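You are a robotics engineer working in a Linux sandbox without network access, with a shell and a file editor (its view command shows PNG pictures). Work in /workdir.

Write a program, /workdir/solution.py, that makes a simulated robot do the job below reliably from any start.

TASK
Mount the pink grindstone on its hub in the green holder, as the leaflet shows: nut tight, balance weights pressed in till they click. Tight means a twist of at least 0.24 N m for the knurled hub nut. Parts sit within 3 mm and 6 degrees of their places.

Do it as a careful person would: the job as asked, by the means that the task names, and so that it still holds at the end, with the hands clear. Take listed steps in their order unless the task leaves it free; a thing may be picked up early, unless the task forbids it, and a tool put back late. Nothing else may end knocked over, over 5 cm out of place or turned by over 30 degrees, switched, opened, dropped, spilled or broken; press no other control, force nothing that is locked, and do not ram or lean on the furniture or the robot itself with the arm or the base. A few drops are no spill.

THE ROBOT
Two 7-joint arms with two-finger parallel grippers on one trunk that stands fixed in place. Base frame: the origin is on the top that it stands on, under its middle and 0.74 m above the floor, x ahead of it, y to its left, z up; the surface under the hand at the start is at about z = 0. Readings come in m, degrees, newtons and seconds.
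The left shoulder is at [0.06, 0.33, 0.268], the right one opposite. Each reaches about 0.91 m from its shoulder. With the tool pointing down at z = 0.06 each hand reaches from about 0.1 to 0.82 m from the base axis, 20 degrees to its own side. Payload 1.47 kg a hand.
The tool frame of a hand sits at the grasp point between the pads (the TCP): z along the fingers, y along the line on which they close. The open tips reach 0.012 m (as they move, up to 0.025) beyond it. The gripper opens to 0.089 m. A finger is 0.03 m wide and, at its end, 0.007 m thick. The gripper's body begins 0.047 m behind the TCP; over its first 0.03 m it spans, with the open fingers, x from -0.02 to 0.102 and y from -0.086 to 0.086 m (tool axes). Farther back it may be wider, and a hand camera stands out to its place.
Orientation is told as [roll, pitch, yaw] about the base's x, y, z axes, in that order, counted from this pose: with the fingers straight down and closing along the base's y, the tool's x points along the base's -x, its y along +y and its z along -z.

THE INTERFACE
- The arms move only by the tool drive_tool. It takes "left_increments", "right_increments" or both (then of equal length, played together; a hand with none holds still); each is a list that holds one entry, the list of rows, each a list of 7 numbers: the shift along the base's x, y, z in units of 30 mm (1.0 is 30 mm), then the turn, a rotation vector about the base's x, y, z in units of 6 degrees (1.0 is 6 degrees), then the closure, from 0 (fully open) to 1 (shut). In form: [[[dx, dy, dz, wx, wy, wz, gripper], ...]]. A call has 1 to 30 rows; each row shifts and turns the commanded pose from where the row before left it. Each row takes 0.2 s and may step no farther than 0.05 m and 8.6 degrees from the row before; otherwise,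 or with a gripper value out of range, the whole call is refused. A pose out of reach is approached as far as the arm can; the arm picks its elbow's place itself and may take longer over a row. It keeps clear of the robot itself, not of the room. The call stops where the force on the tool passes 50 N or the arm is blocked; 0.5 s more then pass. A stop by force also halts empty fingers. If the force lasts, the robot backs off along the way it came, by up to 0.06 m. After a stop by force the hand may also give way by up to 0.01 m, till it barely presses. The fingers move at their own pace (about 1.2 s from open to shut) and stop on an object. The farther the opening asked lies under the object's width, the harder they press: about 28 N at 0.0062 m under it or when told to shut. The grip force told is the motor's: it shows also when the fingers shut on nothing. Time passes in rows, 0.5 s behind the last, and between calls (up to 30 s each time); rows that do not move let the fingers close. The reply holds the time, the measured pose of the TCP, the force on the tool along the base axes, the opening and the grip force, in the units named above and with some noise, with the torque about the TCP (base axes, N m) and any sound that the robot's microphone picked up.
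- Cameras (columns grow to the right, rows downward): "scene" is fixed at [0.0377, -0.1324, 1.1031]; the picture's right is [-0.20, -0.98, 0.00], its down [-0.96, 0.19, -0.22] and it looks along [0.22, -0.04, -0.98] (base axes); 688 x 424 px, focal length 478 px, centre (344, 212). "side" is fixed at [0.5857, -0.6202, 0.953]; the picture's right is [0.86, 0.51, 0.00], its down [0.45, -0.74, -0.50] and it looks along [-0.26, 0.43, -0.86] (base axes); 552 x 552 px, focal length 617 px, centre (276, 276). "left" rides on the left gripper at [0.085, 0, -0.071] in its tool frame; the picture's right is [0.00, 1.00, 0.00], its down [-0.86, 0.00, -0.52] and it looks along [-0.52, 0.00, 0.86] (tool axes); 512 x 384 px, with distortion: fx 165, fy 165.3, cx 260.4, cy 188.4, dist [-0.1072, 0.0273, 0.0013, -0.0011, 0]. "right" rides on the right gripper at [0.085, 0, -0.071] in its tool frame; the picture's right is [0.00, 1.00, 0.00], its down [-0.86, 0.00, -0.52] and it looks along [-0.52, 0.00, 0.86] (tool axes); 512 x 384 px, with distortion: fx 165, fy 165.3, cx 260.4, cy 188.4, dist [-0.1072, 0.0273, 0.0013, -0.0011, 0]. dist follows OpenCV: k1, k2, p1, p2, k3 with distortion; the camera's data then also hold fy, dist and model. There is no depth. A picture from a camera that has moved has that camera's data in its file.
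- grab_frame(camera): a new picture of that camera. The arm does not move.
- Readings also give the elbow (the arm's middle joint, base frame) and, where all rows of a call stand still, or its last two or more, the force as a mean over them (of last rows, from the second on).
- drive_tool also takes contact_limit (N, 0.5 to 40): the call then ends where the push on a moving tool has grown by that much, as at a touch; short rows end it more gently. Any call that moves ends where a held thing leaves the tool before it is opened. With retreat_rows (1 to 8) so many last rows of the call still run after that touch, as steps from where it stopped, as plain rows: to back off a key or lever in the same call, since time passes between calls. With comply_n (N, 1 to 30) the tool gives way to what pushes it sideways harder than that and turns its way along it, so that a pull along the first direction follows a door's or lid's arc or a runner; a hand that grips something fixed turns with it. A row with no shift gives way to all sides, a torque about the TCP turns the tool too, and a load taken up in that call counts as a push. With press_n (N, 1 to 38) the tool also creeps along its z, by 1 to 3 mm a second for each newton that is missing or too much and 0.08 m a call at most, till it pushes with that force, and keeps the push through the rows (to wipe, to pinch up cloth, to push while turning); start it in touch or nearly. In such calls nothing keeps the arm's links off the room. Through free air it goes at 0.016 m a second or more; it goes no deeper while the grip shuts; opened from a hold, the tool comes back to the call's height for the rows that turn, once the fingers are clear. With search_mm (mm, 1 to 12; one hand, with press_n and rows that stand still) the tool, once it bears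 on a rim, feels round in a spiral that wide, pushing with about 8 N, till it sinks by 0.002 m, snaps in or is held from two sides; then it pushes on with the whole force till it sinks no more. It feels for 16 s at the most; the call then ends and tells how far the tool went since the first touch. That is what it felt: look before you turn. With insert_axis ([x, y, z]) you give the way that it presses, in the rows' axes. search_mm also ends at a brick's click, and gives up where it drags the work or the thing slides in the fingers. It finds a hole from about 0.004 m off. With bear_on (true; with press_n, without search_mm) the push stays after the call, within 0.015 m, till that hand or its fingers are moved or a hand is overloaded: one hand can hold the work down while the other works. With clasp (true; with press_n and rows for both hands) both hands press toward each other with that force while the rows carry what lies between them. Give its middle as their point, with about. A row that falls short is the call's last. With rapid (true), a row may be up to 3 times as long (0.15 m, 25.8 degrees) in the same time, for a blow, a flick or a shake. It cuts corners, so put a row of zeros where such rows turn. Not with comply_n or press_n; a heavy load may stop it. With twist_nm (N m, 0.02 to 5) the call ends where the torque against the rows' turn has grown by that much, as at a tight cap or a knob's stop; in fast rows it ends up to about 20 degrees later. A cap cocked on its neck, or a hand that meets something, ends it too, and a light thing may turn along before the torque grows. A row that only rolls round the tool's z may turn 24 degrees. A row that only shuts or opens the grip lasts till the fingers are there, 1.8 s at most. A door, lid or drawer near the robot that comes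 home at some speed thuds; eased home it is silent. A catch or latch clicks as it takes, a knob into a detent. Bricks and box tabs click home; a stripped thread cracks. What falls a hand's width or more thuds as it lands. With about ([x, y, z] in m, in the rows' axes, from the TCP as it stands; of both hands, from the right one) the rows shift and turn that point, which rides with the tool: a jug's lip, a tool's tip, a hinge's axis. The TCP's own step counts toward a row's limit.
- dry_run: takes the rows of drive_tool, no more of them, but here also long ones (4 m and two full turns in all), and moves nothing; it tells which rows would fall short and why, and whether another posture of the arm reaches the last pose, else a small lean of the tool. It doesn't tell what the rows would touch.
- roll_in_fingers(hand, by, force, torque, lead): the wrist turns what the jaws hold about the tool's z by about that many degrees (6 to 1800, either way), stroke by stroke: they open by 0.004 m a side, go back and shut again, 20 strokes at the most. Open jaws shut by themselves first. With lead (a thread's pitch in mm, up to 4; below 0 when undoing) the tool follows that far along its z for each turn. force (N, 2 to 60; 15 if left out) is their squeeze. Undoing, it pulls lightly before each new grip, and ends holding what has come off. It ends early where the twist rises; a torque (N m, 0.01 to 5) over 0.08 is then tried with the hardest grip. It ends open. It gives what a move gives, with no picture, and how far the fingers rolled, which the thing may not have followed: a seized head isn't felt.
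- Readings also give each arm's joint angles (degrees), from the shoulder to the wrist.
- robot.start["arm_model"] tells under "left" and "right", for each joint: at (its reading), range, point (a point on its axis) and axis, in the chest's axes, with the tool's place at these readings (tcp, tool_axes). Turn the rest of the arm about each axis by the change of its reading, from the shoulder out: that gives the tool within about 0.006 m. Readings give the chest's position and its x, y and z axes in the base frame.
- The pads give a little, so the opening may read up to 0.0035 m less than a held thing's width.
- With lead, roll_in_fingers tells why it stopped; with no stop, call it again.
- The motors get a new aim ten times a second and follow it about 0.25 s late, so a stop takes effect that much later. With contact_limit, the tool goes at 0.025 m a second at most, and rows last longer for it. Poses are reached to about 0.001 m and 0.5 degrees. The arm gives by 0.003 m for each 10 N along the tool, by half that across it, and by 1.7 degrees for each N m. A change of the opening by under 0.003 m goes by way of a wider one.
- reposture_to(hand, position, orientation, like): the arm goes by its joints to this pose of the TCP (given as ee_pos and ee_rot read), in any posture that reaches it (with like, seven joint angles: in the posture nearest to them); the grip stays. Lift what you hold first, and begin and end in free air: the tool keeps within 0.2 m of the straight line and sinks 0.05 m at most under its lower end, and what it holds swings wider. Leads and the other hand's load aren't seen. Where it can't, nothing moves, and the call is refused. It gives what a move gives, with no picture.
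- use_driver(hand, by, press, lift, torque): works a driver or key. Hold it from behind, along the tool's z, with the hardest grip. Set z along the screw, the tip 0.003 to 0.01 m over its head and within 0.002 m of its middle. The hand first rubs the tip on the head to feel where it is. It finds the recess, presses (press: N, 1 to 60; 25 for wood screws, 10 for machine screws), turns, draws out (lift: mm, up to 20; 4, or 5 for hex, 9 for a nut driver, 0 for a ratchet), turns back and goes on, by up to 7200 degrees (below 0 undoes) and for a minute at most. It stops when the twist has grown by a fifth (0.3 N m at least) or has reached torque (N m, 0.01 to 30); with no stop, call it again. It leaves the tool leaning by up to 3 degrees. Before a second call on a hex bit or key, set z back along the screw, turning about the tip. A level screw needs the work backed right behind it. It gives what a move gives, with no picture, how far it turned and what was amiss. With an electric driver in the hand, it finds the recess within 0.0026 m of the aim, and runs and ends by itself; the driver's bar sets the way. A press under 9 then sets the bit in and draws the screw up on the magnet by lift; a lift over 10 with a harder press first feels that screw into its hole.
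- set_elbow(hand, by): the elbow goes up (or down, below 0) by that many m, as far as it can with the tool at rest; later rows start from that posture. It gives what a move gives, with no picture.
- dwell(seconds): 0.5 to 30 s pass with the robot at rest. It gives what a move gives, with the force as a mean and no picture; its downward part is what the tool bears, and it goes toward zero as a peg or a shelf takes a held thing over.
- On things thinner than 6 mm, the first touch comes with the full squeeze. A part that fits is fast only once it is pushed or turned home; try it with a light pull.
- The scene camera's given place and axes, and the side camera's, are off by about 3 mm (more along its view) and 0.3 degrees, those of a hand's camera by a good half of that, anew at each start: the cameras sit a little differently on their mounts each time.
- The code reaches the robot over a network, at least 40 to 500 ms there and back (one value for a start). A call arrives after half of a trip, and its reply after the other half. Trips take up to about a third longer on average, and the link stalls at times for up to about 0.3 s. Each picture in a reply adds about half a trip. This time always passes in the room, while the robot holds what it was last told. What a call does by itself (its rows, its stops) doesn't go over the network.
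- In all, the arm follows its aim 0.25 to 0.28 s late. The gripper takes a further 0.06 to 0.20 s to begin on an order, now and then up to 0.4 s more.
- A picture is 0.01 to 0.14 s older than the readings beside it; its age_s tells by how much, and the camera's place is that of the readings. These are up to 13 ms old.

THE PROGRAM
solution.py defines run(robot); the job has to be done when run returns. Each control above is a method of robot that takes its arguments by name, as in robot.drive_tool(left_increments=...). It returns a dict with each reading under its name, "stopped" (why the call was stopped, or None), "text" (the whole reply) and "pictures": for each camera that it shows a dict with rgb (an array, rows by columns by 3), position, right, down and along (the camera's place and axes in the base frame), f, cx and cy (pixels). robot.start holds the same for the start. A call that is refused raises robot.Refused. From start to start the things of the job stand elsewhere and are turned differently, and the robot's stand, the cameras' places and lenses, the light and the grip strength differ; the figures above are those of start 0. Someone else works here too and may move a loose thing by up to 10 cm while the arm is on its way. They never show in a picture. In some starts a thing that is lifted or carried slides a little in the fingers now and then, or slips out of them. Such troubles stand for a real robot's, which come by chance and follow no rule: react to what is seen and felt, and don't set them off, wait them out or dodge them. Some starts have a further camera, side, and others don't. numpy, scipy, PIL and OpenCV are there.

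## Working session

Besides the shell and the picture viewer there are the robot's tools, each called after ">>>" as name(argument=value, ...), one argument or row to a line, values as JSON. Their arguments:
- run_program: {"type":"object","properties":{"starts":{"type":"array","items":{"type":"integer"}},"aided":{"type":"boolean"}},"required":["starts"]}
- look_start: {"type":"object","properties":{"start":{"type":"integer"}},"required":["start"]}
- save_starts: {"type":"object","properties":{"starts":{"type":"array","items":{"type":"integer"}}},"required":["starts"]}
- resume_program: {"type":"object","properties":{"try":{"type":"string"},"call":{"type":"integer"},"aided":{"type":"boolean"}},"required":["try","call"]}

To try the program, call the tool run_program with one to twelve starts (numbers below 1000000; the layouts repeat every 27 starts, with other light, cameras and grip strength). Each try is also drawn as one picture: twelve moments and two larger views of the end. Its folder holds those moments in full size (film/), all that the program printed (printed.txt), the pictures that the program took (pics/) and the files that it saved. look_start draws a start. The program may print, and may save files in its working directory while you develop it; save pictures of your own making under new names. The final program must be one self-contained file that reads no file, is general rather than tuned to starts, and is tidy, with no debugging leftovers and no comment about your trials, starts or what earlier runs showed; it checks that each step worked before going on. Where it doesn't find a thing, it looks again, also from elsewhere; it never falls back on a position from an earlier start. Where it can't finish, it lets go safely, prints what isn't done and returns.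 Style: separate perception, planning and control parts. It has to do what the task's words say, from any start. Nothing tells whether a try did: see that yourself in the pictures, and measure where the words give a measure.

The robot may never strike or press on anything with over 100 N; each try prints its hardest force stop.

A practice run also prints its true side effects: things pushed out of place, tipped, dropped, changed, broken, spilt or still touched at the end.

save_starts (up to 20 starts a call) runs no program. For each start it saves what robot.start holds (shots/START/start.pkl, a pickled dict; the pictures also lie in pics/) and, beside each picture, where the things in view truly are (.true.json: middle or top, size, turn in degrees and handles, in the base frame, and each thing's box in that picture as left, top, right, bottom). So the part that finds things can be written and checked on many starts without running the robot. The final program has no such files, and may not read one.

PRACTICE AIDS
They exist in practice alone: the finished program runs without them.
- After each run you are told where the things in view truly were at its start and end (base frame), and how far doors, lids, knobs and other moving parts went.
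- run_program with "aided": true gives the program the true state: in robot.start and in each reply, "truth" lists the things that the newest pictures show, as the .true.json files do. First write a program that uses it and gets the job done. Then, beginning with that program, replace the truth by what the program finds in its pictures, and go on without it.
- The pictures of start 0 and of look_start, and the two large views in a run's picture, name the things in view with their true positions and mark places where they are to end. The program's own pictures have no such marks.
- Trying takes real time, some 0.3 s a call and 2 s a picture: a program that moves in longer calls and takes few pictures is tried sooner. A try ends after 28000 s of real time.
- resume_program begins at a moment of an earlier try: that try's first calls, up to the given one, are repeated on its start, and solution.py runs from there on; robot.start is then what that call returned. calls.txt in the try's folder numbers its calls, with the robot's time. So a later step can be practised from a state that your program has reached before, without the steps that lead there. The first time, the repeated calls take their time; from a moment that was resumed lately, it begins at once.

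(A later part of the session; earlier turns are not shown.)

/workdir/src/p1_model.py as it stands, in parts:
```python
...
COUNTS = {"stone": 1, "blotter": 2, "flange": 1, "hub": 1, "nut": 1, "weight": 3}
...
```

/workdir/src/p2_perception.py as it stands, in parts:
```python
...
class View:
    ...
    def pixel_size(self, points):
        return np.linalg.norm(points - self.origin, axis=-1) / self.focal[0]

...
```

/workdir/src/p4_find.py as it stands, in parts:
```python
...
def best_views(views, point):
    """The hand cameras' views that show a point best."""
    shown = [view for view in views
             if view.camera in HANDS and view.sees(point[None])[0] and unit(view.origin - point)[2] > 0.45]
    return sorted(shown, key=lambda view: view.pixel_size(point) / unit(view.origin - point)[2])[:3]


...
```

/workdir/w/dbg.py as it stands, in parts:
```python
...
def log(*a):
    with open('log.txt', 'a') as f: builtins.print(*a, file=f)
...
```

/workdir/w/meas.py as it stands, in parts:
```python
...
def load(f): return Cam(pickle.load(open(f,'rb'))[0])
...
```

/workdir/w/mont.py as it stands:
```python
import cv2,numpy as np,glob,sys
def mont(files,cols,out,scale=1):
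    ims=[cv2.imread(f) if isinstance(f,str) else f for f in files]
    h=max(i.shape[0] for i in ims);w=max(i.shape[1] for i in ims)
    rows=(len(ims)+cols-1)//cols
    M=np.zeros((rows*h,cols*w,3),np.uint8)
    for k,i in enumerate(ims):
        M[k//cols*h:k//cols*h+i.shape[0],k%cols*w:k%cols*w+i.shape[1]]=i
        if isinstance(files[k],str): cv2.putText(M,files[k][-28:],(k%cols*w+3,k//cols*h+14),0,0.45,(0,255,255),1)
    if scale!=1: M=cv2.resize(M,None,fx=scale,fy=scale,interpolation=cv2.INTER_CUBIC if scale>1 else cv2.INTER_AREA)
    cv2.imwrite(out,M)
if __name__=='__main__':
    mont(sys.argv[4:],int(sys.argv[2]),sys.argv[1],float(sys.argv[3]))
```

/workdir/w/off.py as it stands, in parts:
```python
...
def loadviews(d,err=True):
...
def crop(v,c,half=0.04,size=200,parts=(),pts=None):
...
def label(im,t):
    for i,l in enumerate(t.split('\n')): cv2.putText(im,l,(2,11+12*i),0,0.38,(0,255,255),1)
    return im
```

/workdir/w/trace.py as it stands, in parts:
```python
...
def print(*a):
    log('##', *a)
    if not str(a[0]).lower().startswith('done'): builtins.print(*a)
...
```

>>> run_program(
  starts=[73,74,75,76,77,78,80,81,82,83,84,85],
  aided=true,
)

```text
start 73: the program ran to its end; ended at 834 s after 392 calls; force stops 0; side effects: none; picture: runs/029_start73/film.png
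truly, at the start (base frame, m): wheel hub middle [0.098, -0.074, 0.035], turned -75.0 degrees; blue card blotter middle [0.086, 0.173, 0.021], turned -50.0 degrees; pink grindstone middle [0.427, -0.285, 0.038], turned -48.0 degrees; blue card blotter middle [0.148, 0.1, 0.021], turned -50.0 degrees; outer flange middle [0.184, -0.223, 0.006], turned 112.0 degrees; knurled hub nut middle [0.346, -0.455, 0.01], turned 119.0 degrees; brass balance weight middle [0.265, -0.436, 0.012], turned -9.0 degrees; brass balance weight middle [0.355, -0.049, 0.012], turned -83.0 degrees; brass balance weight middle [0.459, -0.497, 0.012], turned -94.0 degrees; leaflet middle [0.515, 0.034, 0.133], turned -42.0 degrees; weight block middle [0.399, -0.393, 0.007], turned -45.0 degrees; wheel rest middle [0.427, -0.285, 0.019], turned -48.0 degrees
truly, at the end (base frame, m): wheel hub middle [0.286, -0.173, 0.066], turned -44.0 degrees; blue card blotter middle [0.286, -0.174, 0.073], turned -34.0 degrees; pink grindstone middle [0.287, -0.173, 0.065], turned -63.0 degrees; blue card blotter middle [0.286, -0.174, 0.056], turned -82.0 degrees; outer flange middle [0.286, -0.174, 0.08], turned 68.0 degrees; knurled hub nut middle [0.286, -0.173, 0.095], turned -167.0 degrees; brass balance weight middle [0.269, -0.187, 0.091], turned -90.0 degrees; brass balance weight middle [0.283, -0.152, 0.091], turned -14.0 degrees; brass balance weight middle [0.307, -0.182, 0.091], turned -55.0 degrees; weight block middle [0.399, -0.393, 0.007], turned -45.0 degrees; wheel rest middle [0.426, -0.285, 0.019], turned -48.0 degrees; blotter board middle [0.117, 0.136, 0.013], turned -50.0 degrees
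Setback: the flange slipped out of the left hand.

start 74: the program ran to its end; ended at 811 s after 429 calls; force stops 0; side effects: none; picture: runs/029_start74/film.png
truly, at the start (base frame, m): wheel hub middle [0.043, -0.162, 0.035], turned -29.0 degrees; blue card blotter middle [0.039, 0.203, 0.021], turned -54.0 degrees; pink grindstone middle [0.441, -0.2, 0.038], turned -35.0 degrees; blue card blotter middle [0.095, 0.125, 0.021], turned -54.0 degrees; outer flange middle [0.257, 0.285, 0.006], turned -170.0 degrees; knurled hub nut middle [0.363, -0.026, 0.01], turned -138.0 degrees; brass balance weight middle [0.357, -0.416, 0.012], turned 5.0 degrees; brass balance weight middle [0.244, -0.014, 0.012], turned 44.0 degrees; brass balance weight middle [0.317, -0.33, 0.012], turned 80.0 degrees; leaflet middle [0.468, 0.078, 0.133], turned -42.0 degrees; wheel rest middle [0.441, -0.2, 0.019], turned -35.0 degrees; weight block middle [0.4, -0.322, 0.007], turned -45.0 degrees; black crate middle [0.817, -0.152, 0.052], turned -42.0 degrees
truly, at the end (base frame, m): wheel hub middle [0.286, -0.103, 0.066], turned -45.0 degrees; blue card blotter middle [0.286, -0.103, 0.073], turned -116.0 degrees; pink grindstone middle [0.286, -0.103, 0.065], turned 4.0 degrees; blue card blotter middle [0.287, -0.103, 0.056], turned -100.0 degrees; outer flange middle [0.286, -0.103, 0.08], turned 74.0 degrees; knurled hub nut middle [0.286, -0.103, 0.095], turned 175.0 degrees; brass balance weight middle [0.307, -0.109, 0.091], turned 44.0 degrees; brass balance weight middle [0.28, -0.082, 0.091], turned 33.0 degrees; brass balance weight middle [0.27, -0.118, 0.091], turned -7.0 degrees; blotter board middle [0.067, 0.164, 0.013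], turned -54.0 degrees; leaflet middle [0.468, 0.078, 0.133], turned -42.0 degrees
Setback: the nut slipped out of the left hand.

start 75: the program ran to its end; ended at 729 s after 360 calls; force stops 0; side effects: none; picture: runs/029_start75/film.png
truly, at the start (base frame, m): wheel hub middle [0.155, 0.03, 0.035], turned 144.0 degrees; blue card blotter middle [0.34, 0.331, 0.021], turned -91.0 degrees; pink grindstone middle [0.374, -0.246, 0.038], turned -86.0 degrees; blue card blotter middle [0.338, 0.235, 0.021], turned -91.0 degrees; outer flange middle [0.209, 0.269, 0.006], turned -139.0 degrees; knurled hub nut middle [0.239, 0.085, 0.01], turned -141.0 degrees; brass balance weight middle [0.421, -0.02, 0.012], turned -160.0 degrees; brass balance weight middle [0.097, -0.241, 0.012], turned 76.0 degrees; brass balance weight middle [0.448, -0.142, 0.012], turned 27.0 degrees; wheel rest middle [0.374, -0.246, 0.019], turned -86.0 degrees; leaflet middle [0.587, -0.098, 0.133], turned -89.0 degrees; weight block middle [0.255, -0.31, 0.007], turned -90.0 degrees; blotter board middle [0.339, 0.283, 0.013], turned -91.0 degrees
truly, at the end (base frame, m): wheel hub middle [0.33, -0.075, 0.066], turned 178.0 degrees; blue card blotter middle [0.33, -0.075, 0.073], turned 176.0 degrees; pink grindstone middle [0.33, -0.075, 0.065], turned -78.0 degrees; blue card blotter middle [0.33, -0.075, 0.056], turned -107.0 degrees; outer flange middle [0.33, -0.075, 0.08], turned -123.0 degrees; knurled hub nut middle [0.33, -0.075, 0.095], turned 169.0 degrees; brass balance weight middle [0.35, -0.065, 0.091], turned 167.0 degrees; brass balance weight middle [0.312, -0.063, 0.091], turned 178.0 degrees; brass balance weight middle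 [0.329, -0.096, 0.091], turned 114.0 degrees; blotter board middle [0.339, 0.283, 0.013], turned -91.0 degrees; weight block middle [0.255, -0.31, 0.007], turned -90.0 degrees; wheel rest middle [0.374, -0.246, 0.019], turned -86.0 degrees

start 76: the program ran to its end; ended at 671 s after 359 calls; force stops 0; side effects: none; picture: runs/029_start76/film.png
truly, at the start (base frame, m): wheel hub middle [0.118, 0.157, 0.035], turned 64.0 degrees; blue card blotter middle [0.479, 0.085, 0.021], turned -86.0 degrees; pink grindstone middle [0.384, -0.358, 0.038], turned -87.0 degrees; blue card blotter middle [0.486, -0.011, 0.021], turned -86.0 degrees; outer flange middle [0.364, 0.004, 0.006], turned 108.0 degrees; knurled hub nut middle [0.312, -0.29, 0.01], turned -116.0 degrees; brass balance weight middle [0.151, -0.081, 0.012], turned 78.0 degrees; brass balance weight middle [0.143, -0.413, 0.012], turned -55.0 degrees; brass balance weight middle [0.252, -0.098, 0.012], turned 126.0 degrees; blotter board middle [0.483, 0.037, 0.013], turned -86.0 degrees; leaflet middle [0.634, -0.148, 0.133], turned -89.0 degrees; wheel rest middle [0.384, -0.358, 0.019], turned -87.0 degrees; weight block middle [0.255, -0.41, 0.007], turned -90.0 degrees
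truly, at the end (base frame, m): wheel hub middle [0.33, -0.175, 0.066], turned -1.0 degrees; blue card blotter middle [0.33, -0.174, 0.073], turned -164.0 degrees; pink grindstone middle [0.331, -0.175, 0.065], turned -72.0 degrees; blue card blotter middle [0.331, -0.175, 0.056], turned -117.0 degrees; outer flange middle [0.33, -0.175, 0.08], turned 121.0 degrees; knurled hub nut middle [0.33, -0.175, 0.095], turned -73.0 degrees; brass balance weight middle [0.349, -0.164, 0.091], turned 95.0 degrees; brass balance weight middle [0.33, -0.197, 0.091], turned -98.0 degrees; brass balance weight middle [0.311, -0.165, 0.091], turned 128.0 degrees; blotter board middle [0.483, 0.037, 0.013], turned -86.0 degrees

start 77: the program ran to its end; ended at 908 s after 465 calls; force stops 0; side effects: none; picture: runs/029_start77/film.png
truly, at the start (base frame, m): wheel hub middle [0.296, -0.028, 0.035], turned -37.0 degrees; blue card blotter middle [0.178, 0.111, 0.021], turned -24.0 degrees; pink grindstone middle [0.536, -0.341, 0.038], turned -39.0 degrees; blue card blotter middle [0.266, 0.071, 0.021], turned -24.0 degrees; outer flange middle [0.148, -0.048, 0.006], turned 59.0 degrees; knurled hub nut middle [0.403, -0.3, 0.01], turned 158.0 degrees; brass balance weight middle [0.286, -0.345, 0.012], turned -125.0 degrees; brass balance weight middle [0.375, -0.036, 0.012], turned -19.0 degrees; brass balance weight middle [0.619, -0.453, 0.012], turned -16.0 degrees; leaflet middle [0.569, 0.061, 0.133], turned -49.0 degrees; weight block middle [0.47, -0.393, 0.007], turned -45.0 degrees; wheel rest middle [0.536, -0.341, 0.019], turned -39.0 degrees; blotter board middle [0.222, 0.091, 0.013], turned -24.0 degrees
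truly, at the end (base frame, m): wheel hub middle [0.357, -0.173, 0.066], turned 46.0 degrees; blue card blotter middle [0.357, -0.173, 0.056], turned -87.0 degrees; pink grindstone middle [0.357, -0.174, 0.065], turned -65.0 degrees; blue card blotter middle [0.357, -0.173, 0.073], turned -39.0 degrees; outer flange middle [0.357, -0.174, 0.08], turned 120.0 degrees; knurled hub nut middle [0.357, -0.173, 0.095], turned -175.0 degrees; brass balance weight middle [0.357, -0.195, 0.091], turned 57.0 degrees; brass balance weight middle [0.376, -0.163, 0.091], turned -79.0 degrees; brass balance weight middle [0.338, -0.163, 0.091], turned 104.0 degrees; blotter board middle [0.222, 0.091, 0.013], turned -24.0 degrees
Setback: the weight slipped out of the right hand.

start 78: the program ran to its end; ended at 779 s after 381 calls; force stops 0; side effects: none; picture: runs/029_start78/film.png
truly, at the start (base frame, m): wheel hub middle [0.436, 0.293, 0.035], turned 27.0 degrees; blue card blotter middle [0.255, 0.216, 0.021], turned -128.0 degrees; pink grindstone middle [0.28, -0.266, 0.038], turned -85.0 degrees; blue card blotter middle [0.196, 0.14, 0.021], turned -128.0 degrees; outer flange middle [0.127, 0.002, 0.006], turned 96.0 degrees; knurled hub nut middle [0.366, 0.053, 0.01], turned 155.0 degrees; brass balance weight middle [0.225, -0.45, 0.012], turned -114.0 degrees; brass balance weight middle [0.229, 0.022, 0.012], turned -101.0 degrees; brass balance weight middle [0.374, -0.401, 0.012], turned 26.0 degrees; leaflet middle [0.53, -0.034, 0.133], turned -98.0 degrees; black crate middle [0.62, -0.485, 0.052], turned -87.0 degrees; wheel rest middle [0.28, -0.266, 0.019], turned -85.0 degrees; weight block middle [0.205, -0.31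, 0.007], turned -90.0 degrees; blotter board middle [0.226, 0.178, 0.013], turned -128.0 degrees
truly, at the end (base frame, m): wheel hub middle [0.28, -0.075, 0.066], turned -89.0 degrees; blue card blotter middle [0.281, -0.075, 0.056], turned -158.0 degrees; pink grindstone middle [0.281, -0.075, 0.065], turned -125.0 degrees; blue card blotter middle [0.28, -0.075, 0.073], turned -172.0 degrees; outer flange middle [0.28, -0.075, 0.08], turned 97.0 degrees; knurled hub nut middle [0.28, -0.075, 0.095], turned 138.0 degrees; brass balance weight middle [0.272, -0.095, 0.091], turned 163.0 degrees; brass balance weight middle [0.302, -0.073, 0.091], turned 144.0 degrees; brass balance weight middle [0.267, -0.058, 0.091], turned 122.0 degrees; blotter board middle [0.226, 0.178, 0.013], turned -128.0 degrees; wheel rest middle [0.28, -0.265, 0.019], turned -85.0 degrees; weight block middle [0.205, -0.31, 0.007], turned -90.0 degrees; leaflet middle [0.53, -0.034, 0.133], turned -98.0 degrees; black crate middle [0.62, -0.485, 0.052], turned -87.0 degrees

start 80: the program ran to its end; ended at 688 s after 382 calls; force stops 0; side effects: none; picture: runs/029_start80/film.png
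truly, at the start (base frame, m): wheel hub middle [0.193, -0.258, 0.035], turned -50.0 degrees; blue card blotter middle [0.222, 0.099, 0.021], turned -74.0 degrees; pink grindstone middle [0.494, -0.25, 0.038], turned -32.0 degrees; blue card blotter middle [0.248, 0.007, 0.021], turned -74.0 degrees; outer flange middle [0.108, 0.011, 0.006], turned 42.0 degrees; knurled hub nut middle [0.369, -0.311, 0.01], turned -4.0 degrees; brass balance weight middle [0.409, -0.474, 0.006], turned -31.0 degrees; brass balance weight middle [0.26, -0.19, 0.012], turned -117.0 degrees; brass balance weight middle [0.429, -0.366, 0.012], turned 48.0 degrees; wheel rest middle [0.494, -0.25, 0.019], turned -32.0 degrees; leaflet middle [0.533, 0.089, 0.133], turned -36.0 degrees; black crate middle [0.887, -0.223, 0.052], turned -42.0 degrees; weight block middle [0.424, -0.439, 0.007], turned -33.0 degrees; blotter board middle [0.235, 0.053, 0.013], turned -74.0 degrees
truly, at the end (base frame, m): wheel hub middle [0.357, -0.173, 0.066], turned -47.0 degrees; blue card blotter middle [0.357, -0.173, 0.056], turned -92.0 degrees; pink grindstone middle [0.357, -0.174, 0.065], turned -35.0 degrees; blue card blotter middle [0.357, -0.173, 0.073], turned -91.0 degrees; outer flange middle [0.357, -0.174, 0.08], turned 42.0 degrees; knurled hub nut middle [0.357, -0.173, 0.095], turned 3.0 degrees; brass balance weight middle [0.364, -0.153, 0.091], turned 58.0 degrees; brass balance weight middle [0.336, -0.178, 0.091], turned -123.0 degrees; brass balance weight middle [0.372, -0.19, 0.091], turned 40.0 degrees; blotter board middle [0.235, 0.053, 0.013], turned -74.0 degrees; leaflet middle [0.533, 0.089, 0.133], turned -36.0 degrees; weight block middle [0.424, -0.439, 0.007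], turned -33.0 degrees
Setback: the weight is no longer where it was seen.

start 81: the program ran to its end; ended at 765 s after 389 calls; force stops 0; side effects: none; picture: runs/029_start81/film.png
truly, at the start (base frame, m): wheel hub middle [0.425, -0.079, 0.035], turned 134.0 degrees; blue card blotter middle [0.428, 0.16, 0.021], turned -83.0 degrees; pink grindstone middle [0.395, -0.31, 0.038], turned -81.0 degrees; blue card blotter middle [0.441, 0.065, 0.021], turned -83.0 degrees; outer flange middle [0.225, -0.016, 0.006], turned 105.0 degrees; knurled hub nut middle [0.301, -0.582, 0.01], turned 59.0 degrees; brass balance weight middle [0.17, -0.195, 0.012], turned 155.0 degrees; brass balance weight middle [0.141, -0.408, 0.012], turned 80.0 degrees; brass balance weight middle [0.392, -0.19, 0.012], turned -22.0 degrees; wheel rest middle [0.395, -0.31, 0.019], turned -81.0 degrees; blotter board middle [0.434, 0.112, 0.013], turned -83.0 degrees; black crate middle [0.67, -0.585, 0.052], turned -87.0 degrees; weight block middle [0.255, -0.41, 0.007], turned -90.0 degrees; leaflet middle [0.64, -0.178, 0.133], turned -87.0 degrees
truly, at the end (base frame, m): wheel hub middle [0.33, -0.175, 0.066], turned 88.0 degrees; blue card blotter middle [0.33, -0.175, 0.073], turned -79.0 degrees; pink grindstone middle [0.33, -0.175, 0.065], turned -58.0 degrees; blue card blotter middle [0.331, -0.175, 0.056], turned -120.0 degrees; outer flange middle [0.33, -0.175, 0.08], turned 73.0 degrees; knurled hub nut middle [0.33, -0.175, 0.095], turned 118.0 degrees; brass balance weight middle [0.314, -0.19, 0.091], turned -87.0 degrees; brass balance weight middle [0.351, -0.182, 0.091], turned 108.0 degrees; brass balance weight middle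 [0.326, -0.154, 0.091], turned -24.0 degrees; weight block middle [0.255, -0.41, 0.007], turned -90.0 degrees; wheel rest middle [0.395, -0.31, 0.019], turned -82.0 degrees

start 82: the program ran to its end; ended at 830 s after 407 calls; force stops 0; side effects: none; picture: runs/029_start82/film.png
truly, at the start (base frame, m): wheel hub middle [0.203, 0.4, 0.035], turned -172.0 degrees; blue card blotter middle [0.176, 0.211, 0.021], turned -112.0 degrees; pink grindstone middle [0.233, -0.278, 0.038], turned -113.0 degrees; blue card blotter middle [0.14, 0.122, 0.021], turned -112.0 degrees; outer flange middle [0.304, 0.023, 0.006], turned 25.0 degrees; knurled hub nut middle [0.337, -0.124, 0.01], turned 72.0 degrees; brass balance weight middle [0.139, -0.068, 0.012], turned -166.0 degrees; brass balance weight middle [0.217, 0.049, 0.012], turned 154.0 degrees; brass balance weight middle [0.405, -0.086, 0.012], turned 151.0 degrees; leaflet middle [0.539, -0.077, 0.133], turned -86.0 degrees; wheel rest middle [0.233, -0.278, 0.019], turned -113.0 degrees; blotter board middle [0.158, 0.167, 0.013], turned -112.0 degrees; weight block middle [0.155, -0.31, 0.007], turned -90.0 degrees; black crate middle [0.57, -0.485, 0.052], turned -87.0 degrees
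truly, at the end (base frame, m): wheel hub middle [0.23, -0.075, 0.066], turned -2.0 degrees; blue card blotter middle [0.23, -0.075, 0.073], turned -176.0 degrees; pink grindstone middle [0.23, -0.075, 0.065], turned -105.0 degrees; blue card blotter middle [0.23, -0.075, 0.056], turned -130.0 degrees; outer flange middle [0.23, -0.075, 0.08], turned 23.0 degrees; knurled hub nut middle [0.23, -0.075, 0.095], turned 55.0 degrees; brass balance weight middle [0.238, -0.095, 0.091], turned -53.0 degrees; brass balance weight middle [0.243, -0.057, 0.091], turned 116.0 degrees; brass balance weight middle [0.208, -0.072, 0.091], turned 144.0 degrees; wheel rest middle [0.233, -0.277, 0.019], turned -112.0 degrees; weight block middle [0.155, -0.31, 0.007], turned -90.0 degrees; black crate middle [0.57, -0.485, 0.052], turned -87.0 degrees; blotter board middle [0.158, 0.167, 0.013], turned -112.0 degrees

start 83: the program ran to its end; ended at 685 s after 372 calls; force stops 0; side effects: none; picture: runs/029_start83/film.png
truly, at the start (base frame, m): wheel hub middle [0.421, -0.044, 0.035], turned -145.0 degrees; blue card blotter middle [0.293, 0.267, 0.021], turned -61.0 degrees; pink grindstone middle [0.362, -0.323, 0.038], turned -106.0 degrees; blue card blotter middle [0.339, 0.183, 0.021], turned -61.0 degrees; outer flange middle [0.188, 0.202, 0.006], turned 58.0 degrees; knurled hub nut middle [0.304, 0.074, 0.01], turned 124.0 degrees; brass balance weight middle [0.219, -0.182, 0.012], turned 92.0 degrees; brass balance weight middle [0.31, -0.182, 0.012], turned -170.0 degrees; brass balance weight middle [0.239, -0.095, 0.012], turned 129.0 degrees; leaflet middle [0.634, -0.065, 0.133], turned -84.0 degrees; wheel rest middle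 [0.362, -0.323, 0.019], turned -106.0 degrees; black crate middle [0.67, -0.485, 0.052], turned -87.0 degrees; weight block middle [0.255, -0.31, 0.007], turned -90.0 degrees; blotter board middle [0.316, 0.225, 0.013], turned -61.0 degrees
truly, at the end (base frame, m): wheel hub middle [0.33, -0.075, 0.066], turned 178.0 degrees; blue card blotter middle [0.33, -0.075, 0.056], turned -93.0 degrees; pink grindstone middle [0.33, -0.075, 0.065], turned -102.0 degrees; blue card blotter middle [0.33, -0.075, 0.073], turned -45.0 degrees; outer flange middle [0.33, -0.075, 0.08], turned 28.0 degrees; knurled hub nut middle [0.33, -0.075, 0.095], turned 77.0 degrees; brass balance weight middle [0.342, -0.056, 0.091], turned 104.0 degrees; brass balance weight middle [0.34, -0.094, 0.091], turned -121.0 degrees; brass balance weight middle [0.308, -0.074, 0.091], turned 111.0 degrees; blotter board middle [0.316, 0.225, 0.013], turned -61.0 degrees; weight block middle [0.255, -0.31, 0.007], turned -90.0 degrees; wheel rest middle [0.362, -0.323, 0.019], turned -106.0 degrees

start 84: the program ran to its end; ended at 531 s after 291 calls; force stops 0; side effects: none; picture: runs/029_start84/film.png
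truly, at the start (base frame, m): wheel hub middle [0.22, 0.332, 0.035], turned 68.0 degrees; blue card blotter middle [0.417, 0.322, 0.021], turned -116.0 degrees; pink grindstone middle [0.352, -0.205, 0.038], turned -122.0 degrees; blue card blotter middle [0.376, 0.235, 0.021], turned -116.0 degrees; outer flange middle [0.329, 0.069, 0.006], turned -167.0 degrees; knurled hub nut middle [0.109, -0.139, 0.01], turned 11.0 degrees; brass balance weight middle [0.243, -0.005, 0.012], turned 71.0 degrees; brass balance weight middle [0.184, -0.115, 0.012], turned 120.0 degrees; brass balance weight middle [0.346, -0.35, 0.012], turned 64.0 degrees; wheel rest middle [0.352, -0.205, 0.019], turned -122.0 degrees; leaflet middle [0.596, -0.073, 0.133], turned -92.0 degrees; blotter board middle [0.396, 0.278, 0.013], turned -116.0 degrees; weight block middle [0.255, -0.31, 0.007], turned -90.0 degrees
truly, at the end (base frame, m): wheel hub middle [0.33, -0.075, 0.066], turned 0.0 degrees; blue card blotter middle [0.432, 0.264, 0.007], turned -155.0 degrees; pink grindstone middle [0.33, -0.075, 0.065], turned -108.0 degrees; blue card blotter middle [0.331, -0.076, 0.056], turned 168.0 degrees; outer flange middle [0.329, 0.069, 0.006], turned -167.0 degrees; knurled hub nut middle [0.109, -0.139, 0.01], turned 11.0 degrees; brass balance weight middle [0.243, -0.005, 0.012], turned 71.0 degrees; brass balance weight middle [0.184, -0.115, 0.012], turned 120.0 degrees; brass balance weight middle [0.346, -0.35, 0.012], turned 64.0 degrees; blotter board middle [0.396, 0.278, 0.013], turned -116.0 degrees; leaflet middle [0.596, -0.073, 0.133], turned -92.0 degrees; weight block middle [0.255, -0.31, 0.007], turned -90.0 degrees; wheel rest middle [0.351, -0.205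, 0.019], turned -122.0 degrees
Setback: no hand can take up the blotter at [0.432 0.264 0.007].
Setback: no hand can take up the blotter at [0.432 0.264 0.001].
Setback: no hand can take up the blotter at [0.431 0.264 0.001].
Setback: no hand can take up the blotter at [0.432 0.264 0.001].
Setback: no hand can take up the blotter at [0.431 0.264 0.001].
Setback: no hand can take up the blotter at [0.431 0.264 0.001].
Setback: no hand can take up the blotter at [0.431 0.264 0.001].
Setback: no hand can take up the blotter at [0.431 0.264 0.001].
Stopped: 9 attempts have failed. Not done: second blotter on, outer flange on, nut on the stud, nut tight, first weight in, second weight in, third weight in.

start 85: the program ran to its end; ended at 667 s after 358 calls; force stops 0; side effects: none; picture: runs/029_start85/film.png
truly, at the start (base frame, m): wheel hub middle [0.247, 0.367, 0.035], turned 60.0 degrees; blue card blotter middle [0.408, 0.318, 0.021], turned -87.0 degrees; pink grindstone middle [0.335, -0.221, 0.038], turned -74.0 degrees; blue card blotter middle [0.413, 0.222, 0.021], turned -87.0 degrees; outer flange middle [0.183, 0.08, 0.006], turned 33.0 degrees; knurled hub nut middle [0.315, 0.043, 0.01], turned -157.0 degrees; brass balance weight middle [0.2, -0.411, 0.012], turned 138.0 degrees; brass balance weight middle [0.405, -0.37, 0.012], turned 67.0 degrees; brass balance weight middle [0.105, -0.225, 0.012], turned -14.0 degrees; wheel rest middle [0.335, -0.221, 0.019], turned -74.0 degrees; leaflet middle [0.631, -0.075, 0.133], turned -98.0 degrees; weight block middle [0.255, -0.31, 0.007], turned -90.0 degrees; blotter board middle [0.41, 0.27, 0.013], turned -87.0 degrees
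truly, at the end (base frame, m): wheel hub middle [0.33, -0.075, 0.066], turned -2.0 degrees; blue card blotter middle [0.33, -0.075, 0.073], turned -179.0 degrees; pink grindstone middle [0.33, -0.075, 0.065], turned -76.0 degrees; blue card blotter middle [0.33, -0.075, 0.056], turned -45.0 degrees; outer flange middle [0.33, -0.075, 0.08], turned -15.0 degrees; knurled hub nut middle [0.33, -0.075, 0.095], turned 168.0 degrees; brass balance weight middle [0.351, -0.069, 0.091], turned -178.0 degrees; brass balance weight middle [0.314, -0.059, 0.091], turned 171.0 degrees; brass balance weight middle [0.324, -0.096, 0.091], turned -135.0 degrees; weight block middle [0.255, -0.31, 0.007], turned -90.0 degrees; blotter board middle [0.41, 0.27, 0.013], turned -87.0 degrees; wheel rest middle [0.335, -0.221, 0.019], turned -74.0 degrees
```

```bash
cd /workdir; python3 w/sm.py 029 | cut -c1-330; cat w/off.py | head -60; grep -h SHARE runs/029_*/log.txt | sort | awk '{k=$2; if(!(k in m)||$3<m[k])m[k]=$3; n[k]++; if($3<0.5)l[k]++} END{for(k in m)print k,m[k],n[k],l[k]}'
```

```text
73 hu:l0 | bl:r0 | set_aside fl:l15 (thud) {the flange slipped out of the left hand.} search_near st:-0.009 | bl:r15 | fl:l0 | nu:r0 | | we:r0 srch (snap) | we:l0 (snap) | we:r0 (snap) |
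74 search_bench REF REF REF feel_way hu:l-15 | bl:r0 | st:-0.009 | bl:r-15 | fl:l-30 | nu:l15 {the nut slipped out of the left hand.} search_near nu:l15 | | we:r0 srch (snap) | we:r0 slid2 srch (snap) | we:r0 (snap) |
75 hu:l0 | bl:r0 | st:-0.009 | bl:l0 | fl:r-15 | nu:r0 | | we:l0 (snap) | we:l0 (snap) | we:l-28 (snap) |
76 hu:r15 | bl:l0 | st:-0.009 | bl:r0 | fl:l0 | nu:r-15 | | we:l0 (snap) | we:l0 (snap) | we:r-28 (snap) |
77 hu:l0 !inspect hu:r22 | bl:r0 !inspect press | st:-0.009 | bl:r0 | fl:l0 srch | nu:r0 | | we:r0 (snap) | we:l0 (snap) | we:r-15 (thud) {the weight slipped out of the right hand.} search_near we:r45 (snap) |
78 hu:l0 !inspect hu:l-20 | bl:r0 | st:-0.009 | bl:r0 | fl:r-15 | nu:l0 | | we:r0 (snap) | we:r0 (snap) | we:r-15 srch (snap) |
80 hu:l-15 | bl:r0 | st:-0.009 | bl:r0 | fl:r-15 | nu:r0 | | we:r45 srch (snap) | we:r0 search_near {the weight is no longer where it was seen.} we:r45 (snap) | we:l0 (snap) |
81 hu:l0 | bl:l0 !inspect press | set_aside we:r0 st:-0.009 | bl:r0 | fl:l0 | nu:r0 | | we:r0 (snap) | we:l15 (snap) | we:r-28 (snap) |
82 hu:l-15 !inspect hu:l13 | bl:r0 | st:-0.009 | bl:r15 | fl:r-15 srch | nu:l15 | | we:r0 (snap) | we:l0 (snap) | we:l0 (snap) |
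83 hu:l0 | bl:r0 | st:-0.009 | bl:r0 | fl:r15 | nu:l0 | | we:l0 (snap) | we:l0 srch press_home press (snap) | we:l-15 (snap) |
84 hu:l-15 | bl:r0 | st:-0.005 | bl:l0 (thud) feel_way search_near !inspect search_bench set_aside search_near {no hand can take up the blotter at [0.432 0.264 0.007].} set_aside search_near {no hand can take up the blotter at [0.432 0.264 0.001].} set_aside search_near {no hand can take up the blotter at [0.431 0.264 0.001].} s
85 hu:l-15 | bl:r0 | st:-0.009 | bl:l0 | fl:r0 | nu:r15 | | we:r0 (snap) | we:r-15 (snap) | we:l-28 (snap) |
import glob,pickle,json,sys,time
exec(''.join(open(f).read() for f in sorted(glob.glob('/workdir/src/p[0-9]*.py'))))
from mont import mont
np.set_printoptions(precision=3,suppress=True,linewidth=200)
LAY=pickle.load(open('/workdir/w/layouts.pkl','rb'))
KIND={'wheel hub':'hub','blue card blotter':'blotter','pink grindstone':'stone','outer flange':'flange','knurled hub nut':'nut','brass balance weight':'weight'}
def rpy(e): return Rotation.from_euler('xyz',e,degrees=True).as_matrix()@TOOL_DOWN
def mkview(c,p,S,ch,bc=None):
    links=np.vstack([MAST]+[ch[h].column for h in HANDS]+[ch[h].links(np.array(S[h+'_joint angles']))[0] for h in HANDS])
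    v=View(c,p,links,[(np.array(S[h+'_ee_pos']),rpy(S[h+'_ee_rot']),hand_boxes(S[h+'_gripper_width'],S[h+'_gripper_width'])) for h in HANDS],bc); v.rgb=p['rgb']; return v
def startviews(s):
    S=pickle.load(open(f'/workdir/shots/{s}/start.pkl','rb')); ch={h:Chain(S,h) for h in HANDS}
    return S,[mkview(c,p,S,ch) for c,p in S['pictures'].items()]
def truepart(t):
    k=KIND[t['name']];c=np.array(t['centre'])
    if t['tilt']>45:
        ax=heading(float(t['yaw'])-90);return Part(k,c-ax*SHAPES[k].height/2,ax)
    return Part(k,np.array([c[0],c[1],t['foot_top_z'][0]]))
def truebench(s):
    l=LAY[s];lf=[t for t in l['T'] if t['name']=='leaflet'][0]
    b=Bench(Place(np.array([*l['H'],0]),l['yaw']),Place(np.array([*lf['centre'][:2],0])-heading(lf['yaw']+90.)*0.0965,lf['yaw']+90),[np.zeros(3),np.array([.06,.33,0]),np.array([.06,-.33,0])])
    b.fixtures['crate']=Place(b.holder.to_base([0.338,-0.41,0]),l['yaw']+3)
    for t in l['T']:
        if t['name'] in KIND: b.parts.append(truepart(t))
        n=t['name'].split()[-1]
        if n in('block','board'): b.fixtures[n]=Place(np.array([*t['centre'][:2],0]),t['yaw'])
        if n=='rest': b.stands.append(spheres(np.array([*t['centre'][:2],0.025])+0.026*heading(YAWS),0.01))
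    return b
def yp(R): return round(float(wrap(azimuth(R[:,1])-90))),round(float(np.degrees(np.arctan2(R[2,0],-R[2,2]))))
def loadviews(d,err=True):
    V=[]
    try: E=pickle.load(open(d+'/calib.pkl','rb'))
    except FileNotFoundError: E=None
    for f in sorted(glob.glob(d+'/v[0-9]*.pkl')):
        r=pickle.load(open(f,'rb'));p=r['picture'];p['rgb']=cv2.imdecode(np.frombuffer(p['png'],np.uint8),1)
        v=View(r['camera'],p,r['links'],r['hands'],r['colour']);v.rgb=p['rgb'];v.truth=r['truth'];v.tag=r['tag'];v.id=int(f[-7:-4]);v.rec=r
        if err and E and v.camera in E['errors']: v.remount(E['errors'][v.camera])
        V.append(v)
    return V,E
import os
RUNS=[d for d in sorted(glob.glob('/workdir/runs/01[23]_*')) if os.path.exists(d+'/calib.pkl')]
def trueparts(V):
    P=[]
    for v in V:
        for t in v.truth or []:
            if t['name'] in KIND and all(level_gap(p.middle,np.array(t['centre']))>0.005 or p.kind!=KIND[t['name']] for p in P): P.append(truepart(t))
    return P
def crop(v,c,half=0.04,size=200,parts=(),pts=None):
    px=v.project(c[None])[0];r=half/v.pixel_size(c);k=size/(2*r)
    M=np.array([[k,0,size/2-k*px[0]],[0,k,size/2-k*px[1]]])
    im=cv2.warpAffine(np.clip(v.rgb[...,::-1]*(130/v.bench_colour.mean()),0,255).astype(np.uint8),M,(size,size),flags=cv2.INTER_CUBIC)
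    L=[outline(v,p)[0]@p.frame.T+p.foot for p in parts]+([] if pts is None else [pts])
    for P,col in zip(L,((0,255,0),(0,0,255),(255,255,0))*5):
        for q in v.project(P)@M[:,:2].T+M[:,2]:
            if 0<=q[0]<size-1 and 0<=q[1]<size-1: im[int(q[1]+.5),int(q[0]+.5)]=col
    return im
def label(im,t):
    for i,l in enumerate(t.split('\n')): cv2.putText(im,l,(2,11+12*i),0,0.38,(0,255,255),1)
    return im
flange 1.00 24 
weight 0.00 74 4
nut 1.00 24 
blotter 1.00 48 
stone 1.00 24 
hub 1.00 30 
```

```bash
cd /workdir; python3 - <<'EOF'
import pickle,glob
last=None
for f in sorted(glob.glob('runs/029_start84/v*.pkl')):
    d=pickle.load(open(f,'rb'))
    b=[(tuple(round(x,3) for x in t['centre']),t['tilt']) for t in d['truth'] or [] if 'card' in t['name']]
    if b!=last: print(f[-8:],d['camera'],round(d['time']),d['tag'][-50:],b)
    last=b
EOF
```

```text
v000.pkl scene 0 find_bench [((0.417, 0.322, 0.021), 0), ((0.376, 0.235, 0.021), 0)]
v024.pkl right 161 persist/mount_blotter/bring/check_grip [((0.417, 0.322, 0.021), 0), ((0.329, -0.074, 0.124), 0)]
v025.pkl right 165 persist/mount_blotter/bring/check_grip [((0.417, 0.322, 0.021), 0), ((0.33, -0.074, 0.096), 0)]
v026.pkl right 180 ersist/inspect_ring/inspect/circle_stack/look_from [((0.417, 0.322, 0.021), 0), ((0.33, -0.075, 0.056), 0)]
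v040.pkl left 267 ersist/inspect_ring/inspect/circle_stack/look_from [((0.417, 0.322, 0.021), 0), ((0.331, -0.076, 0.056), 0)]
v044.pkl left 295 persist/mount_blotter/bring/check_grip [((0.432, 0.264, 0.007), 13), ((0.331, -0.076, 0.056), 0)]
```

```bash
cd /workdir; awk '/Done: stone on/{f=1} f{print} /view 50 /{exit}' runs/029_start84/log.txt | cut -c1-210; grep -B1 -A2 "SHARE weight 0\.[0-4]" runs/029_*/log.txt | cut -c1-190
```

```text
## Done: stone on.
    273.1 drive l  [ 305.1 -116.8  153.9] [0.1, 0.0, -89.9] F [0.8, 0.2, -0.6] Mz 0.0 w 0.0723 0.0  
    276.7 repos l  [416.6 322.3 140.2] [0.0, 0.1, -164.9] F [0.7, -0.2, -0.4] Mz -0.04 w 0.0723 0.1 dq1 
>> grasp [blotter [416.9 321.8  20. ] ax [0. 0.]; left [417. 322. 140.] yaw -165 pitch 0 c1.4; blotter [ 0.   0.  17.2] ax [0. 0.]]
    277.9 dwell l  [416.7 321.9 140.2] [-0.1, 0.1, -164.9] F [0.6, 0.1, 0.2] Mz 0.01 w 0.0723 0.1  
   view 42 left persist/mount_blotter/fetch/take_up/grasp
   SHARE blotter 1.00
   FIT confirm blotter [417.4 321.7  20. ] ax [0. 0.] s0.88 ERR [ 0.4 -0.3  0. ] tilt 0 yaw -116.0
    280.6 drive l  [417.3 321.8  56.3] [0.3, -0.1, -165.0] F [0.4, 1.0, -0.2] Mz 0.0 w 0.0723 0.2  
    281.9 dwell l  [417.4 321.8  56.5] [0.3, -0.1, -165.0] F [-0.3, 0.6, -1.6] Mz 0.0 w 0.0723 0.1  
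   view 43 left persist/mount_blotter/fetch/take_up/grasp
   SHARE blotter 1.00
   FIT confirm blotter [417.9 321.7  20. ] ax [0. 0.] s0.85 ERR [ 0.9 -0.3  0. ] tilt 0 yaw -116.0
    284.2 drive l contact_limit=5 [417.9 321.1  36.9] [-0.2, -0.3, -165.0] F [0.4, -0.3, 0.5] Mz 0.01 w 0.0723 0.0  
    285.6 drive l  [417.9 321.1  37. ] [-0.2, -0.3, -165.0] F [-0.5, 0.5, 0.7] Mz 0.0 w 0.0568 2.7  
    287.3 drive l  [418.7 322.   45.3] [-0.2, -0.3, -165.0] F [0.4, -0.1, 0.1] Mz 0.0 w 0.0568 2.4  
    289.4 drive l  [415.9 321.  140.5] [-0.1, 0.3, -165.0] F [-0.3, 0.2, -0.7] Mz 0.0 w 0.0568 2.7  
<< grasp True
    291.6 repos l  [333.5 -70.3 140.1] [-0.1, -0.3, 91.2] F [-1.3, 0.1, -0.4] Mz -0.01 w 0.0557 0.1 dq3 STOP stopped (left hand): the held thing left the tool; the commanded pose is now the measured one
      > heard: thud
>> feel_way [left [330. -75. 140.] yaw 90 pitch 0 c0.0]
    293.4 drive l contact_limit=10 [330.1 -73.4 140.4] [0.3, 0.0, 90.2] F [-0.3, 0.4, 0.7] Mz -0.02 w 0.0557 0.0  
<< feel_way True
    294.6 dwell l  [330.3 -73.3 140.4] [0.3, 0.0, 90.2] F [0.1, -0.1, -0.1] Mz 0.03 w 0.0557 0.1  
   view 44 left persist/mount_blotter/bring/check_grip
   FIT check_grip blotter [330.2 -73.5 123.4] ax [0.3 0. ] s0.00 ERR [-0.8  2.5 68.4] tilt 0 yaw 168.0
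   HELD blotter moved [ 0. -0. -0.] pitch 0.0 -> -0.0 before: ERR [-0.8  2.5 68.4] tilt 0 yaw 168.0
    297.4 drive l contact_limit=6 [330.2 -75.5 112.3] [-0.3, 0.0, 90.2] F [0.0, -0.6, 0.1] Mz -0.01 w 0.0557 0.1  
    298.7 drive l contact_limit=6 [329.8 -74.9 112.3] [0.1, 0.3, 89.7] F [0.1, -0.6, -0.1] Mz 0.0 w 0.0557 0.1  
    299.9 dwell l  [329.9 -74.8 112.4] [0.1, 0.3, 89.7] F [0.3, 0.1, -0.3] Mz -0.02 w 0.0557 0.0  
   view 45 left persist/mount_blotter/bring/check_grip
   FIT check_grip blotter [329.9 -75.1  95.4] ax [0.1 0.3] s0.00 ERR [-1.1  0.9 40.4] tilt 0 yaw 168.0
   HELD blotter moved [-0. -0.  0.] pitch -0.0 -> 0.0 before: ERR [-1.1  0.9 40.4] tilt 0 yaw 168.0
    302.1 drive l contact_limit=6 [329.9 -74.5 101.6] [-0.1, -0.4, 90.2] F [0.3, -0.3, -0.5] Mz -0.01 w 0.0557 0.0  
<< rise 0.0116
    304.3 drive l contact_limit=5 [330.1 -74.5  94.4] [0.0, -0.4, 90.1] F [0.2, 0.2, 0.4] Mz -0.01 w 0.0557 0.6  STOP stopped in row 8 (left hand): the force on the tool changed by as much as was asked; the com
>> release [left]
    305.7 drive l  [330.1 -74.5  94.4] [0.0, -0.4, 90.1] F [0.1, 0.2, -0.5] Mz 0.0 w 0.0723 0.0  
    307.4 drive l  [330.1 -74.1 109.4] [0.0, -0.4, 90.1] F [0.2, 0.5, -0.9] Mz 0.03 w 0.0723 0.1  
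    309.1 drive l  [330.1 -74.4 153.7] [0.0, -0.4, 90.1] F [0.0, 0.8, 0.6] Mz 0.0 w 0.0723 0.0  
<< release blotter [330.1 -74.6  77.4] ax [ 0.  -0.4]
>> inspect [blotter; 0.0730]
    310.2 repos l  [329.5 -40.  153.9] [0.0, -0.3, 90.2] F [0.9, 0.0, 0.3] Mz 0.03 w 0.0723 0.1 dq3 
    311.5 dwell l  [329.5 -40.4 153.8] [0.0, -0.4, 90.1] F [0.6, -0.2, -0.7] Mz -0.01 w 0.0723 0.0  
   view 46 left persist/inspect_ring/inspect/circle_stack/look_from
    314.6 repos l  [288.1 -50.3 154.8] [0.0, 0.0, -179.9] F [-0.1, 0.1, 0.0] Mz 0.01 w 0.0723 0.1 dq6 
    315.9 dwell l  [288.3 -50.3 154.7] [0.0, 0.0, -179.9] F [0.0, -0.6, -1.2] Mz -0.03 w 0.0723 0.1  
   view 47 left persist/inspect_ring/inspect/circle_stack/look_from
   FIT inspect blotter [331.2 -75.3  72.3] ax [1.  1.2] s0.00 ERR [ 0.2  0.7 17.3] tilt 0 yaw 168.0
>> search_near [[ 0.3312 -0.0753  0.0733]]
    319.0 repos l  [281.7   4.3 162.4] [0.1, 5.2, -179.8] F [-0.2, -0.4, 0.3] Mz 0.01 w 0.0723 0.2 dq6 
    320.3 dwell l  [281.9   4.3 162.1] [0.0, 5.2, -179.9] F [0.2, 0.6, -1.0] Mz -0.02 w 0.0723 0.2  
   view 48 left persist/inspect_ring/inspect/lose/search_for/search_near/look_from
    321.9 repos l  [177.4 -36.2 161.7] [0.0, 5.3, 149.8] F [0.0, -0.6, 0.5] Mz -0.03 w 0.0723 0.0 dq3 
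    323.2 dwell l  [178.  -36.3 162. ] [0.1, 5.2, 150.0] F [-0.1, 0.0, 0.4] Mz 0.01 w 0.0723 0.1  
   view 49 left persist/inspect_ring/inspect/lose/search_for/search_near/look_from
    325.8 repos l  [ 291.6 -115.6  161.9] [0.0, 5.1, 149.9] F [0.2, -0.9, 0.1] Mz -0.02 w 0.0723 0.0 dq1 
    327.0 dwell l  [ 291.7 -115.6  162. ] [0.0, 5.1, 149.9] F [-0.6, -0.3, 0.1] Mz 0.0 w 0.0723 0.1  
   view 50 left persist/inspect_ring/inspect/lose/search_for/search_near/look_from
runs/029_start75/log.txt-   view 78 left persist/mount_weight/fetch/take_up/grasp
runs/029_start75/log.txt:   SHARE weight 0.00
runs/029_start75/log.txt-   FIT confirm weight [  96.7 -241.4    0. ] ax [0. 0.] s0.00 ERR [-0.3 -0.4 -0.5] tilt 0 yaw 76.0
runs/029_start75/log.txt-    695.3 drive l contact_limit=5 [ 111.1 -227.1   31.1] [0.0, -28.3, -134.9] F [-0.6, 0.3, 0.3] Mz 0.04 w 0.0256 0.1  
--
runs/029_start76/log.txt-   view 76 right persist/mount_weight/fetch/take_up/grasp
runs/029_start76/log.txt:   SHARE weight 0.00
runs/029_start76/log.txt-   FIT confirm weight [ 142.7 -413.     0. ] ax [0. 0.] s0.00 ERR [-0.3  0.  -0.5] tilt 0 yaw -55.0
runs/029_start76/log.txt-    640.8 drive r contact_limit=5 [ 156.7 -427.7   30.8] [0.2, -28.4, 134.9] F [-0.3, 0.1, 0.4] Mz 0.02 w 0.0259 0.0  
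--
runs/029_start81/log.txt-   view 82 right persist/mount_weight/fetch/take_up/grasp
runs/029_start81/log.txt:   SHARE weight 0.00
runs/029_start81/log.txt-   FIT confirm weight [ 141.3 -407.3    0. ] ax [0. 0.] s0.00 ERR [ 0.3  0.7 -0.5] tilt 0 yaw 80.0
runs/029_start81/log.txt-    732.3 drive r contact_limit=5 [ 155.3 -421.4   31.8] [0.0, -28.1, 135.0] F [0.5, -0.3, 0.3] Mz 0.0 w 0.026 0.1  
--
runs/029_start85/log.txt-   view 76 left persist/mount_weight/fetch/take_up/grasp
runs/029_start85/log.txt:   SHARE weight 0.00
runs/029_start85/log.txt-   FIT confirm weight [ 105.6 -225.6    0. ] ax [0. 0.] s0.00 ERR [ 0.6 -0.6 -0.5] tilt 0 yaw -14.0
runs/029_start85/log.txt-    636.5 drive l contact_limit=5 [ 124.  -221.    31.4] [-0.1, -28.1, -164.8] F [1.0, -0.5, -0.3] Mz 0.02 w 0.0266 0.0  
```

```bash
cd /workdir/w; cat mont.py; cat > c31.py <<'EOF'
from off import *
import re
rows=[]
for d in sorted(glob.glob('/workdir/runs/02[3589]_*')+glob.glob('/workdir/runs/01[89]_*')):
    txt=open(d+'/log.txt').read()
    for m in re.finditer(r'>> grasp \[(\w+) .*\n((?:(?!>> ).*\n)*?)<< grasp True',txt):
        W=re.findall(r' w ([\d.]+) ([\d.]+)',m[2])
        rows.append((m[1],d[-11:],float(W[0][0]),*[float(x) for x in W[-3]],*[float(x) for x in W[-1]]))
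for k in COUNTS:
    R=[r for r in rows if r[0]==k]
    if R:
        A=np.array([r[2:] for r in R]);print(k,len(R));np.set_printoptions(precision=4);print(np.percentile(A,[0,5,25,50,75,95,100],axis=0).T)
V,E=loadviews('/workdir/runs/029_start84')
c=np.array([0.432,0.264,0.007])
ims=[label(crop(v,c,0.09,330),str(v.id)) for v in sorted([v for v in V[48:] if best_views([v],c)],key=lambda v:v.pixel_size(c))[::7][:4]]
cv2.imwrite('/workdir/w/o.png',np.hstack(ims))
EOF
OMP_NUM_THREADS=1 python3 c31.py; grep -n "note" ../runs/029_start84/log.txt | cut -c1-200 | tail -9
```

```text
import cv2,numpy as np,glob,sys
def mont(files,cols,out,scale=1):
    ims=[cv2.imread(f) if isinstance(f,str) else f for f in files]
    h=max(i.shape[0] for i in ims);w=max(i.shape[1] for i in ims)
    rows=(len(ims)+cols-1)//cols
    M=np.zeros((rows*h,cols*w,3),np.uint8)
    for k,i in enumerate(ims):
        M[k//cols*h:k//cols*h+i.shape[0],k%cols*w:k%cols*w+i.shape[1]]=i
        if isinstance(files[k],str): cv2.putText(M,files[k][-28:],(k%cols*w+3,k//cols*h+14),0,0.45,(0,255,255),1)
    if scale!=1: M=cv2.resize(M,None,fx=scale,fy=scale,interpolation=cv2.INTER_CUBIC if scale>1 else cv2.INTER_AREA)
    cv2.imwrite(out,M)
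if __name__=='__main__':
    mont(sys.argv[4:],int(sys.argv[2]),sys.argv[1],float(sys.argv[3]))
blotter 124
[[0.0701 0.0715 0.0719 0.0721 0.0723 0.0726 0.0728]
 [0.0557 0.0559 0.0565 0.0572 0.0577 0.0581 0.0582]
 [0.6    1.8    3.3    5.3    7.225  8.185  8.6   ]
 [0.0557 0.0559 0.0565 0.0572 0.0577 0.0581 0.0582]
 [0.3    1.745  3.4    4.9    6.9    8.1    8.5   ]]
flange 54
[[ 0.0713  0.0715  0.0718  0.0721  0.0724  0.0725  0.0726]
 [ 0.0558  0.056   0.0568  0.0573  0.0579  0.0581  0.0583]
 [16.9    20.55   23.05   26.8    27.4    27.9    28.1   ]
 [ 0.0558  0.056   0.0566  0.0573  0.0579  0.0581  0.0583]
 [16.9    20.295  23.2    26.6    27.5    27.835  28.1   ]]
hub 81
[[ 0.0383  0.0387  0.0389  0.0392  0.0394  0.0399  0.0722]
 [ 0.0242  0.0243  0.0246  0.0248  0.025   0.0256  0.058 ]
 [17.1    19.6    22.6    24.6    27.8    28.3    28.8   ]
 [ 0.0242  0.0243  0.0246  0.0248  0.025   0.0251  0.058 ]
 [17.7    19.9    22.6    24.3    27.7    28.1    28.3   ]]
nut 56
[[ 0.0422  0.0422  0.0427  0.0429  0.0432  0.0435  0.0436]
 [ 0.0289  0.029   0.0293  0.0296  0.03    0.0303  0.0304]
 [20.7    22.3    24.575  26.3    27.7    28.     28.2   ]
 [ 0.0289  0.029   0.0293  0.0296  0.0299  0.0301  0.0304]
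 [21.1    23.     24.525  26.     27.9    28.225  28.4   ]]
weight 153
[[ 0.0252  0.0254  0.0256  0.0258  0.0261  0.0266  0.0379]
 [ 0.0113  0.0115  0.0118  0.012   0.0121  0.0122  0.023 ]
 [15.     19.     21.     24.1    27.7    28.3    28.8   ]
 [ 0.0113  0.0115  0.0118  0.012   0.0121  0.0122  0.023 ]
 [15.2    19.12   20.9    24.1    27.7    28.3    28.8   ]]
337:>> note [[blotter [431.5 263.8   6. ] ax [12.2 -5.3]; flange [328.5  68.7   0. ] ax [0. 0.]; nut [ 108.9 -139.5    0. ] ax [0. 0.]; weight [ 184.1 -115.4    0. ] ax [0. 0.]; weight [ 346.3 -350.9 
355:>> note [[blotter [431.5 264.2   0. ] ax [0. 0.]]]
374:>> note [[blotter [431.4 264.    0. ] ax [0. 0.]]]
393:>> note [[blotter [431.6 263.9   0. ] ax [0. 0.]]]
412:>> note [[blotter [431.2 264.1  -0. ] ax [0. 0.]]]
431:>> note [[blotter [431.5 264.    0. ] ax [0. 0.]]]
450:>> note [[blotter [431.3 263.9   0. ] ax [0. 0.]]]
469:>> note [[blotter [431.4 264.2   0. ] ax [0. 0.]]]
488:>> note [[blotter [431.7 263.7   0. ] ax [0. 0.]]]
```

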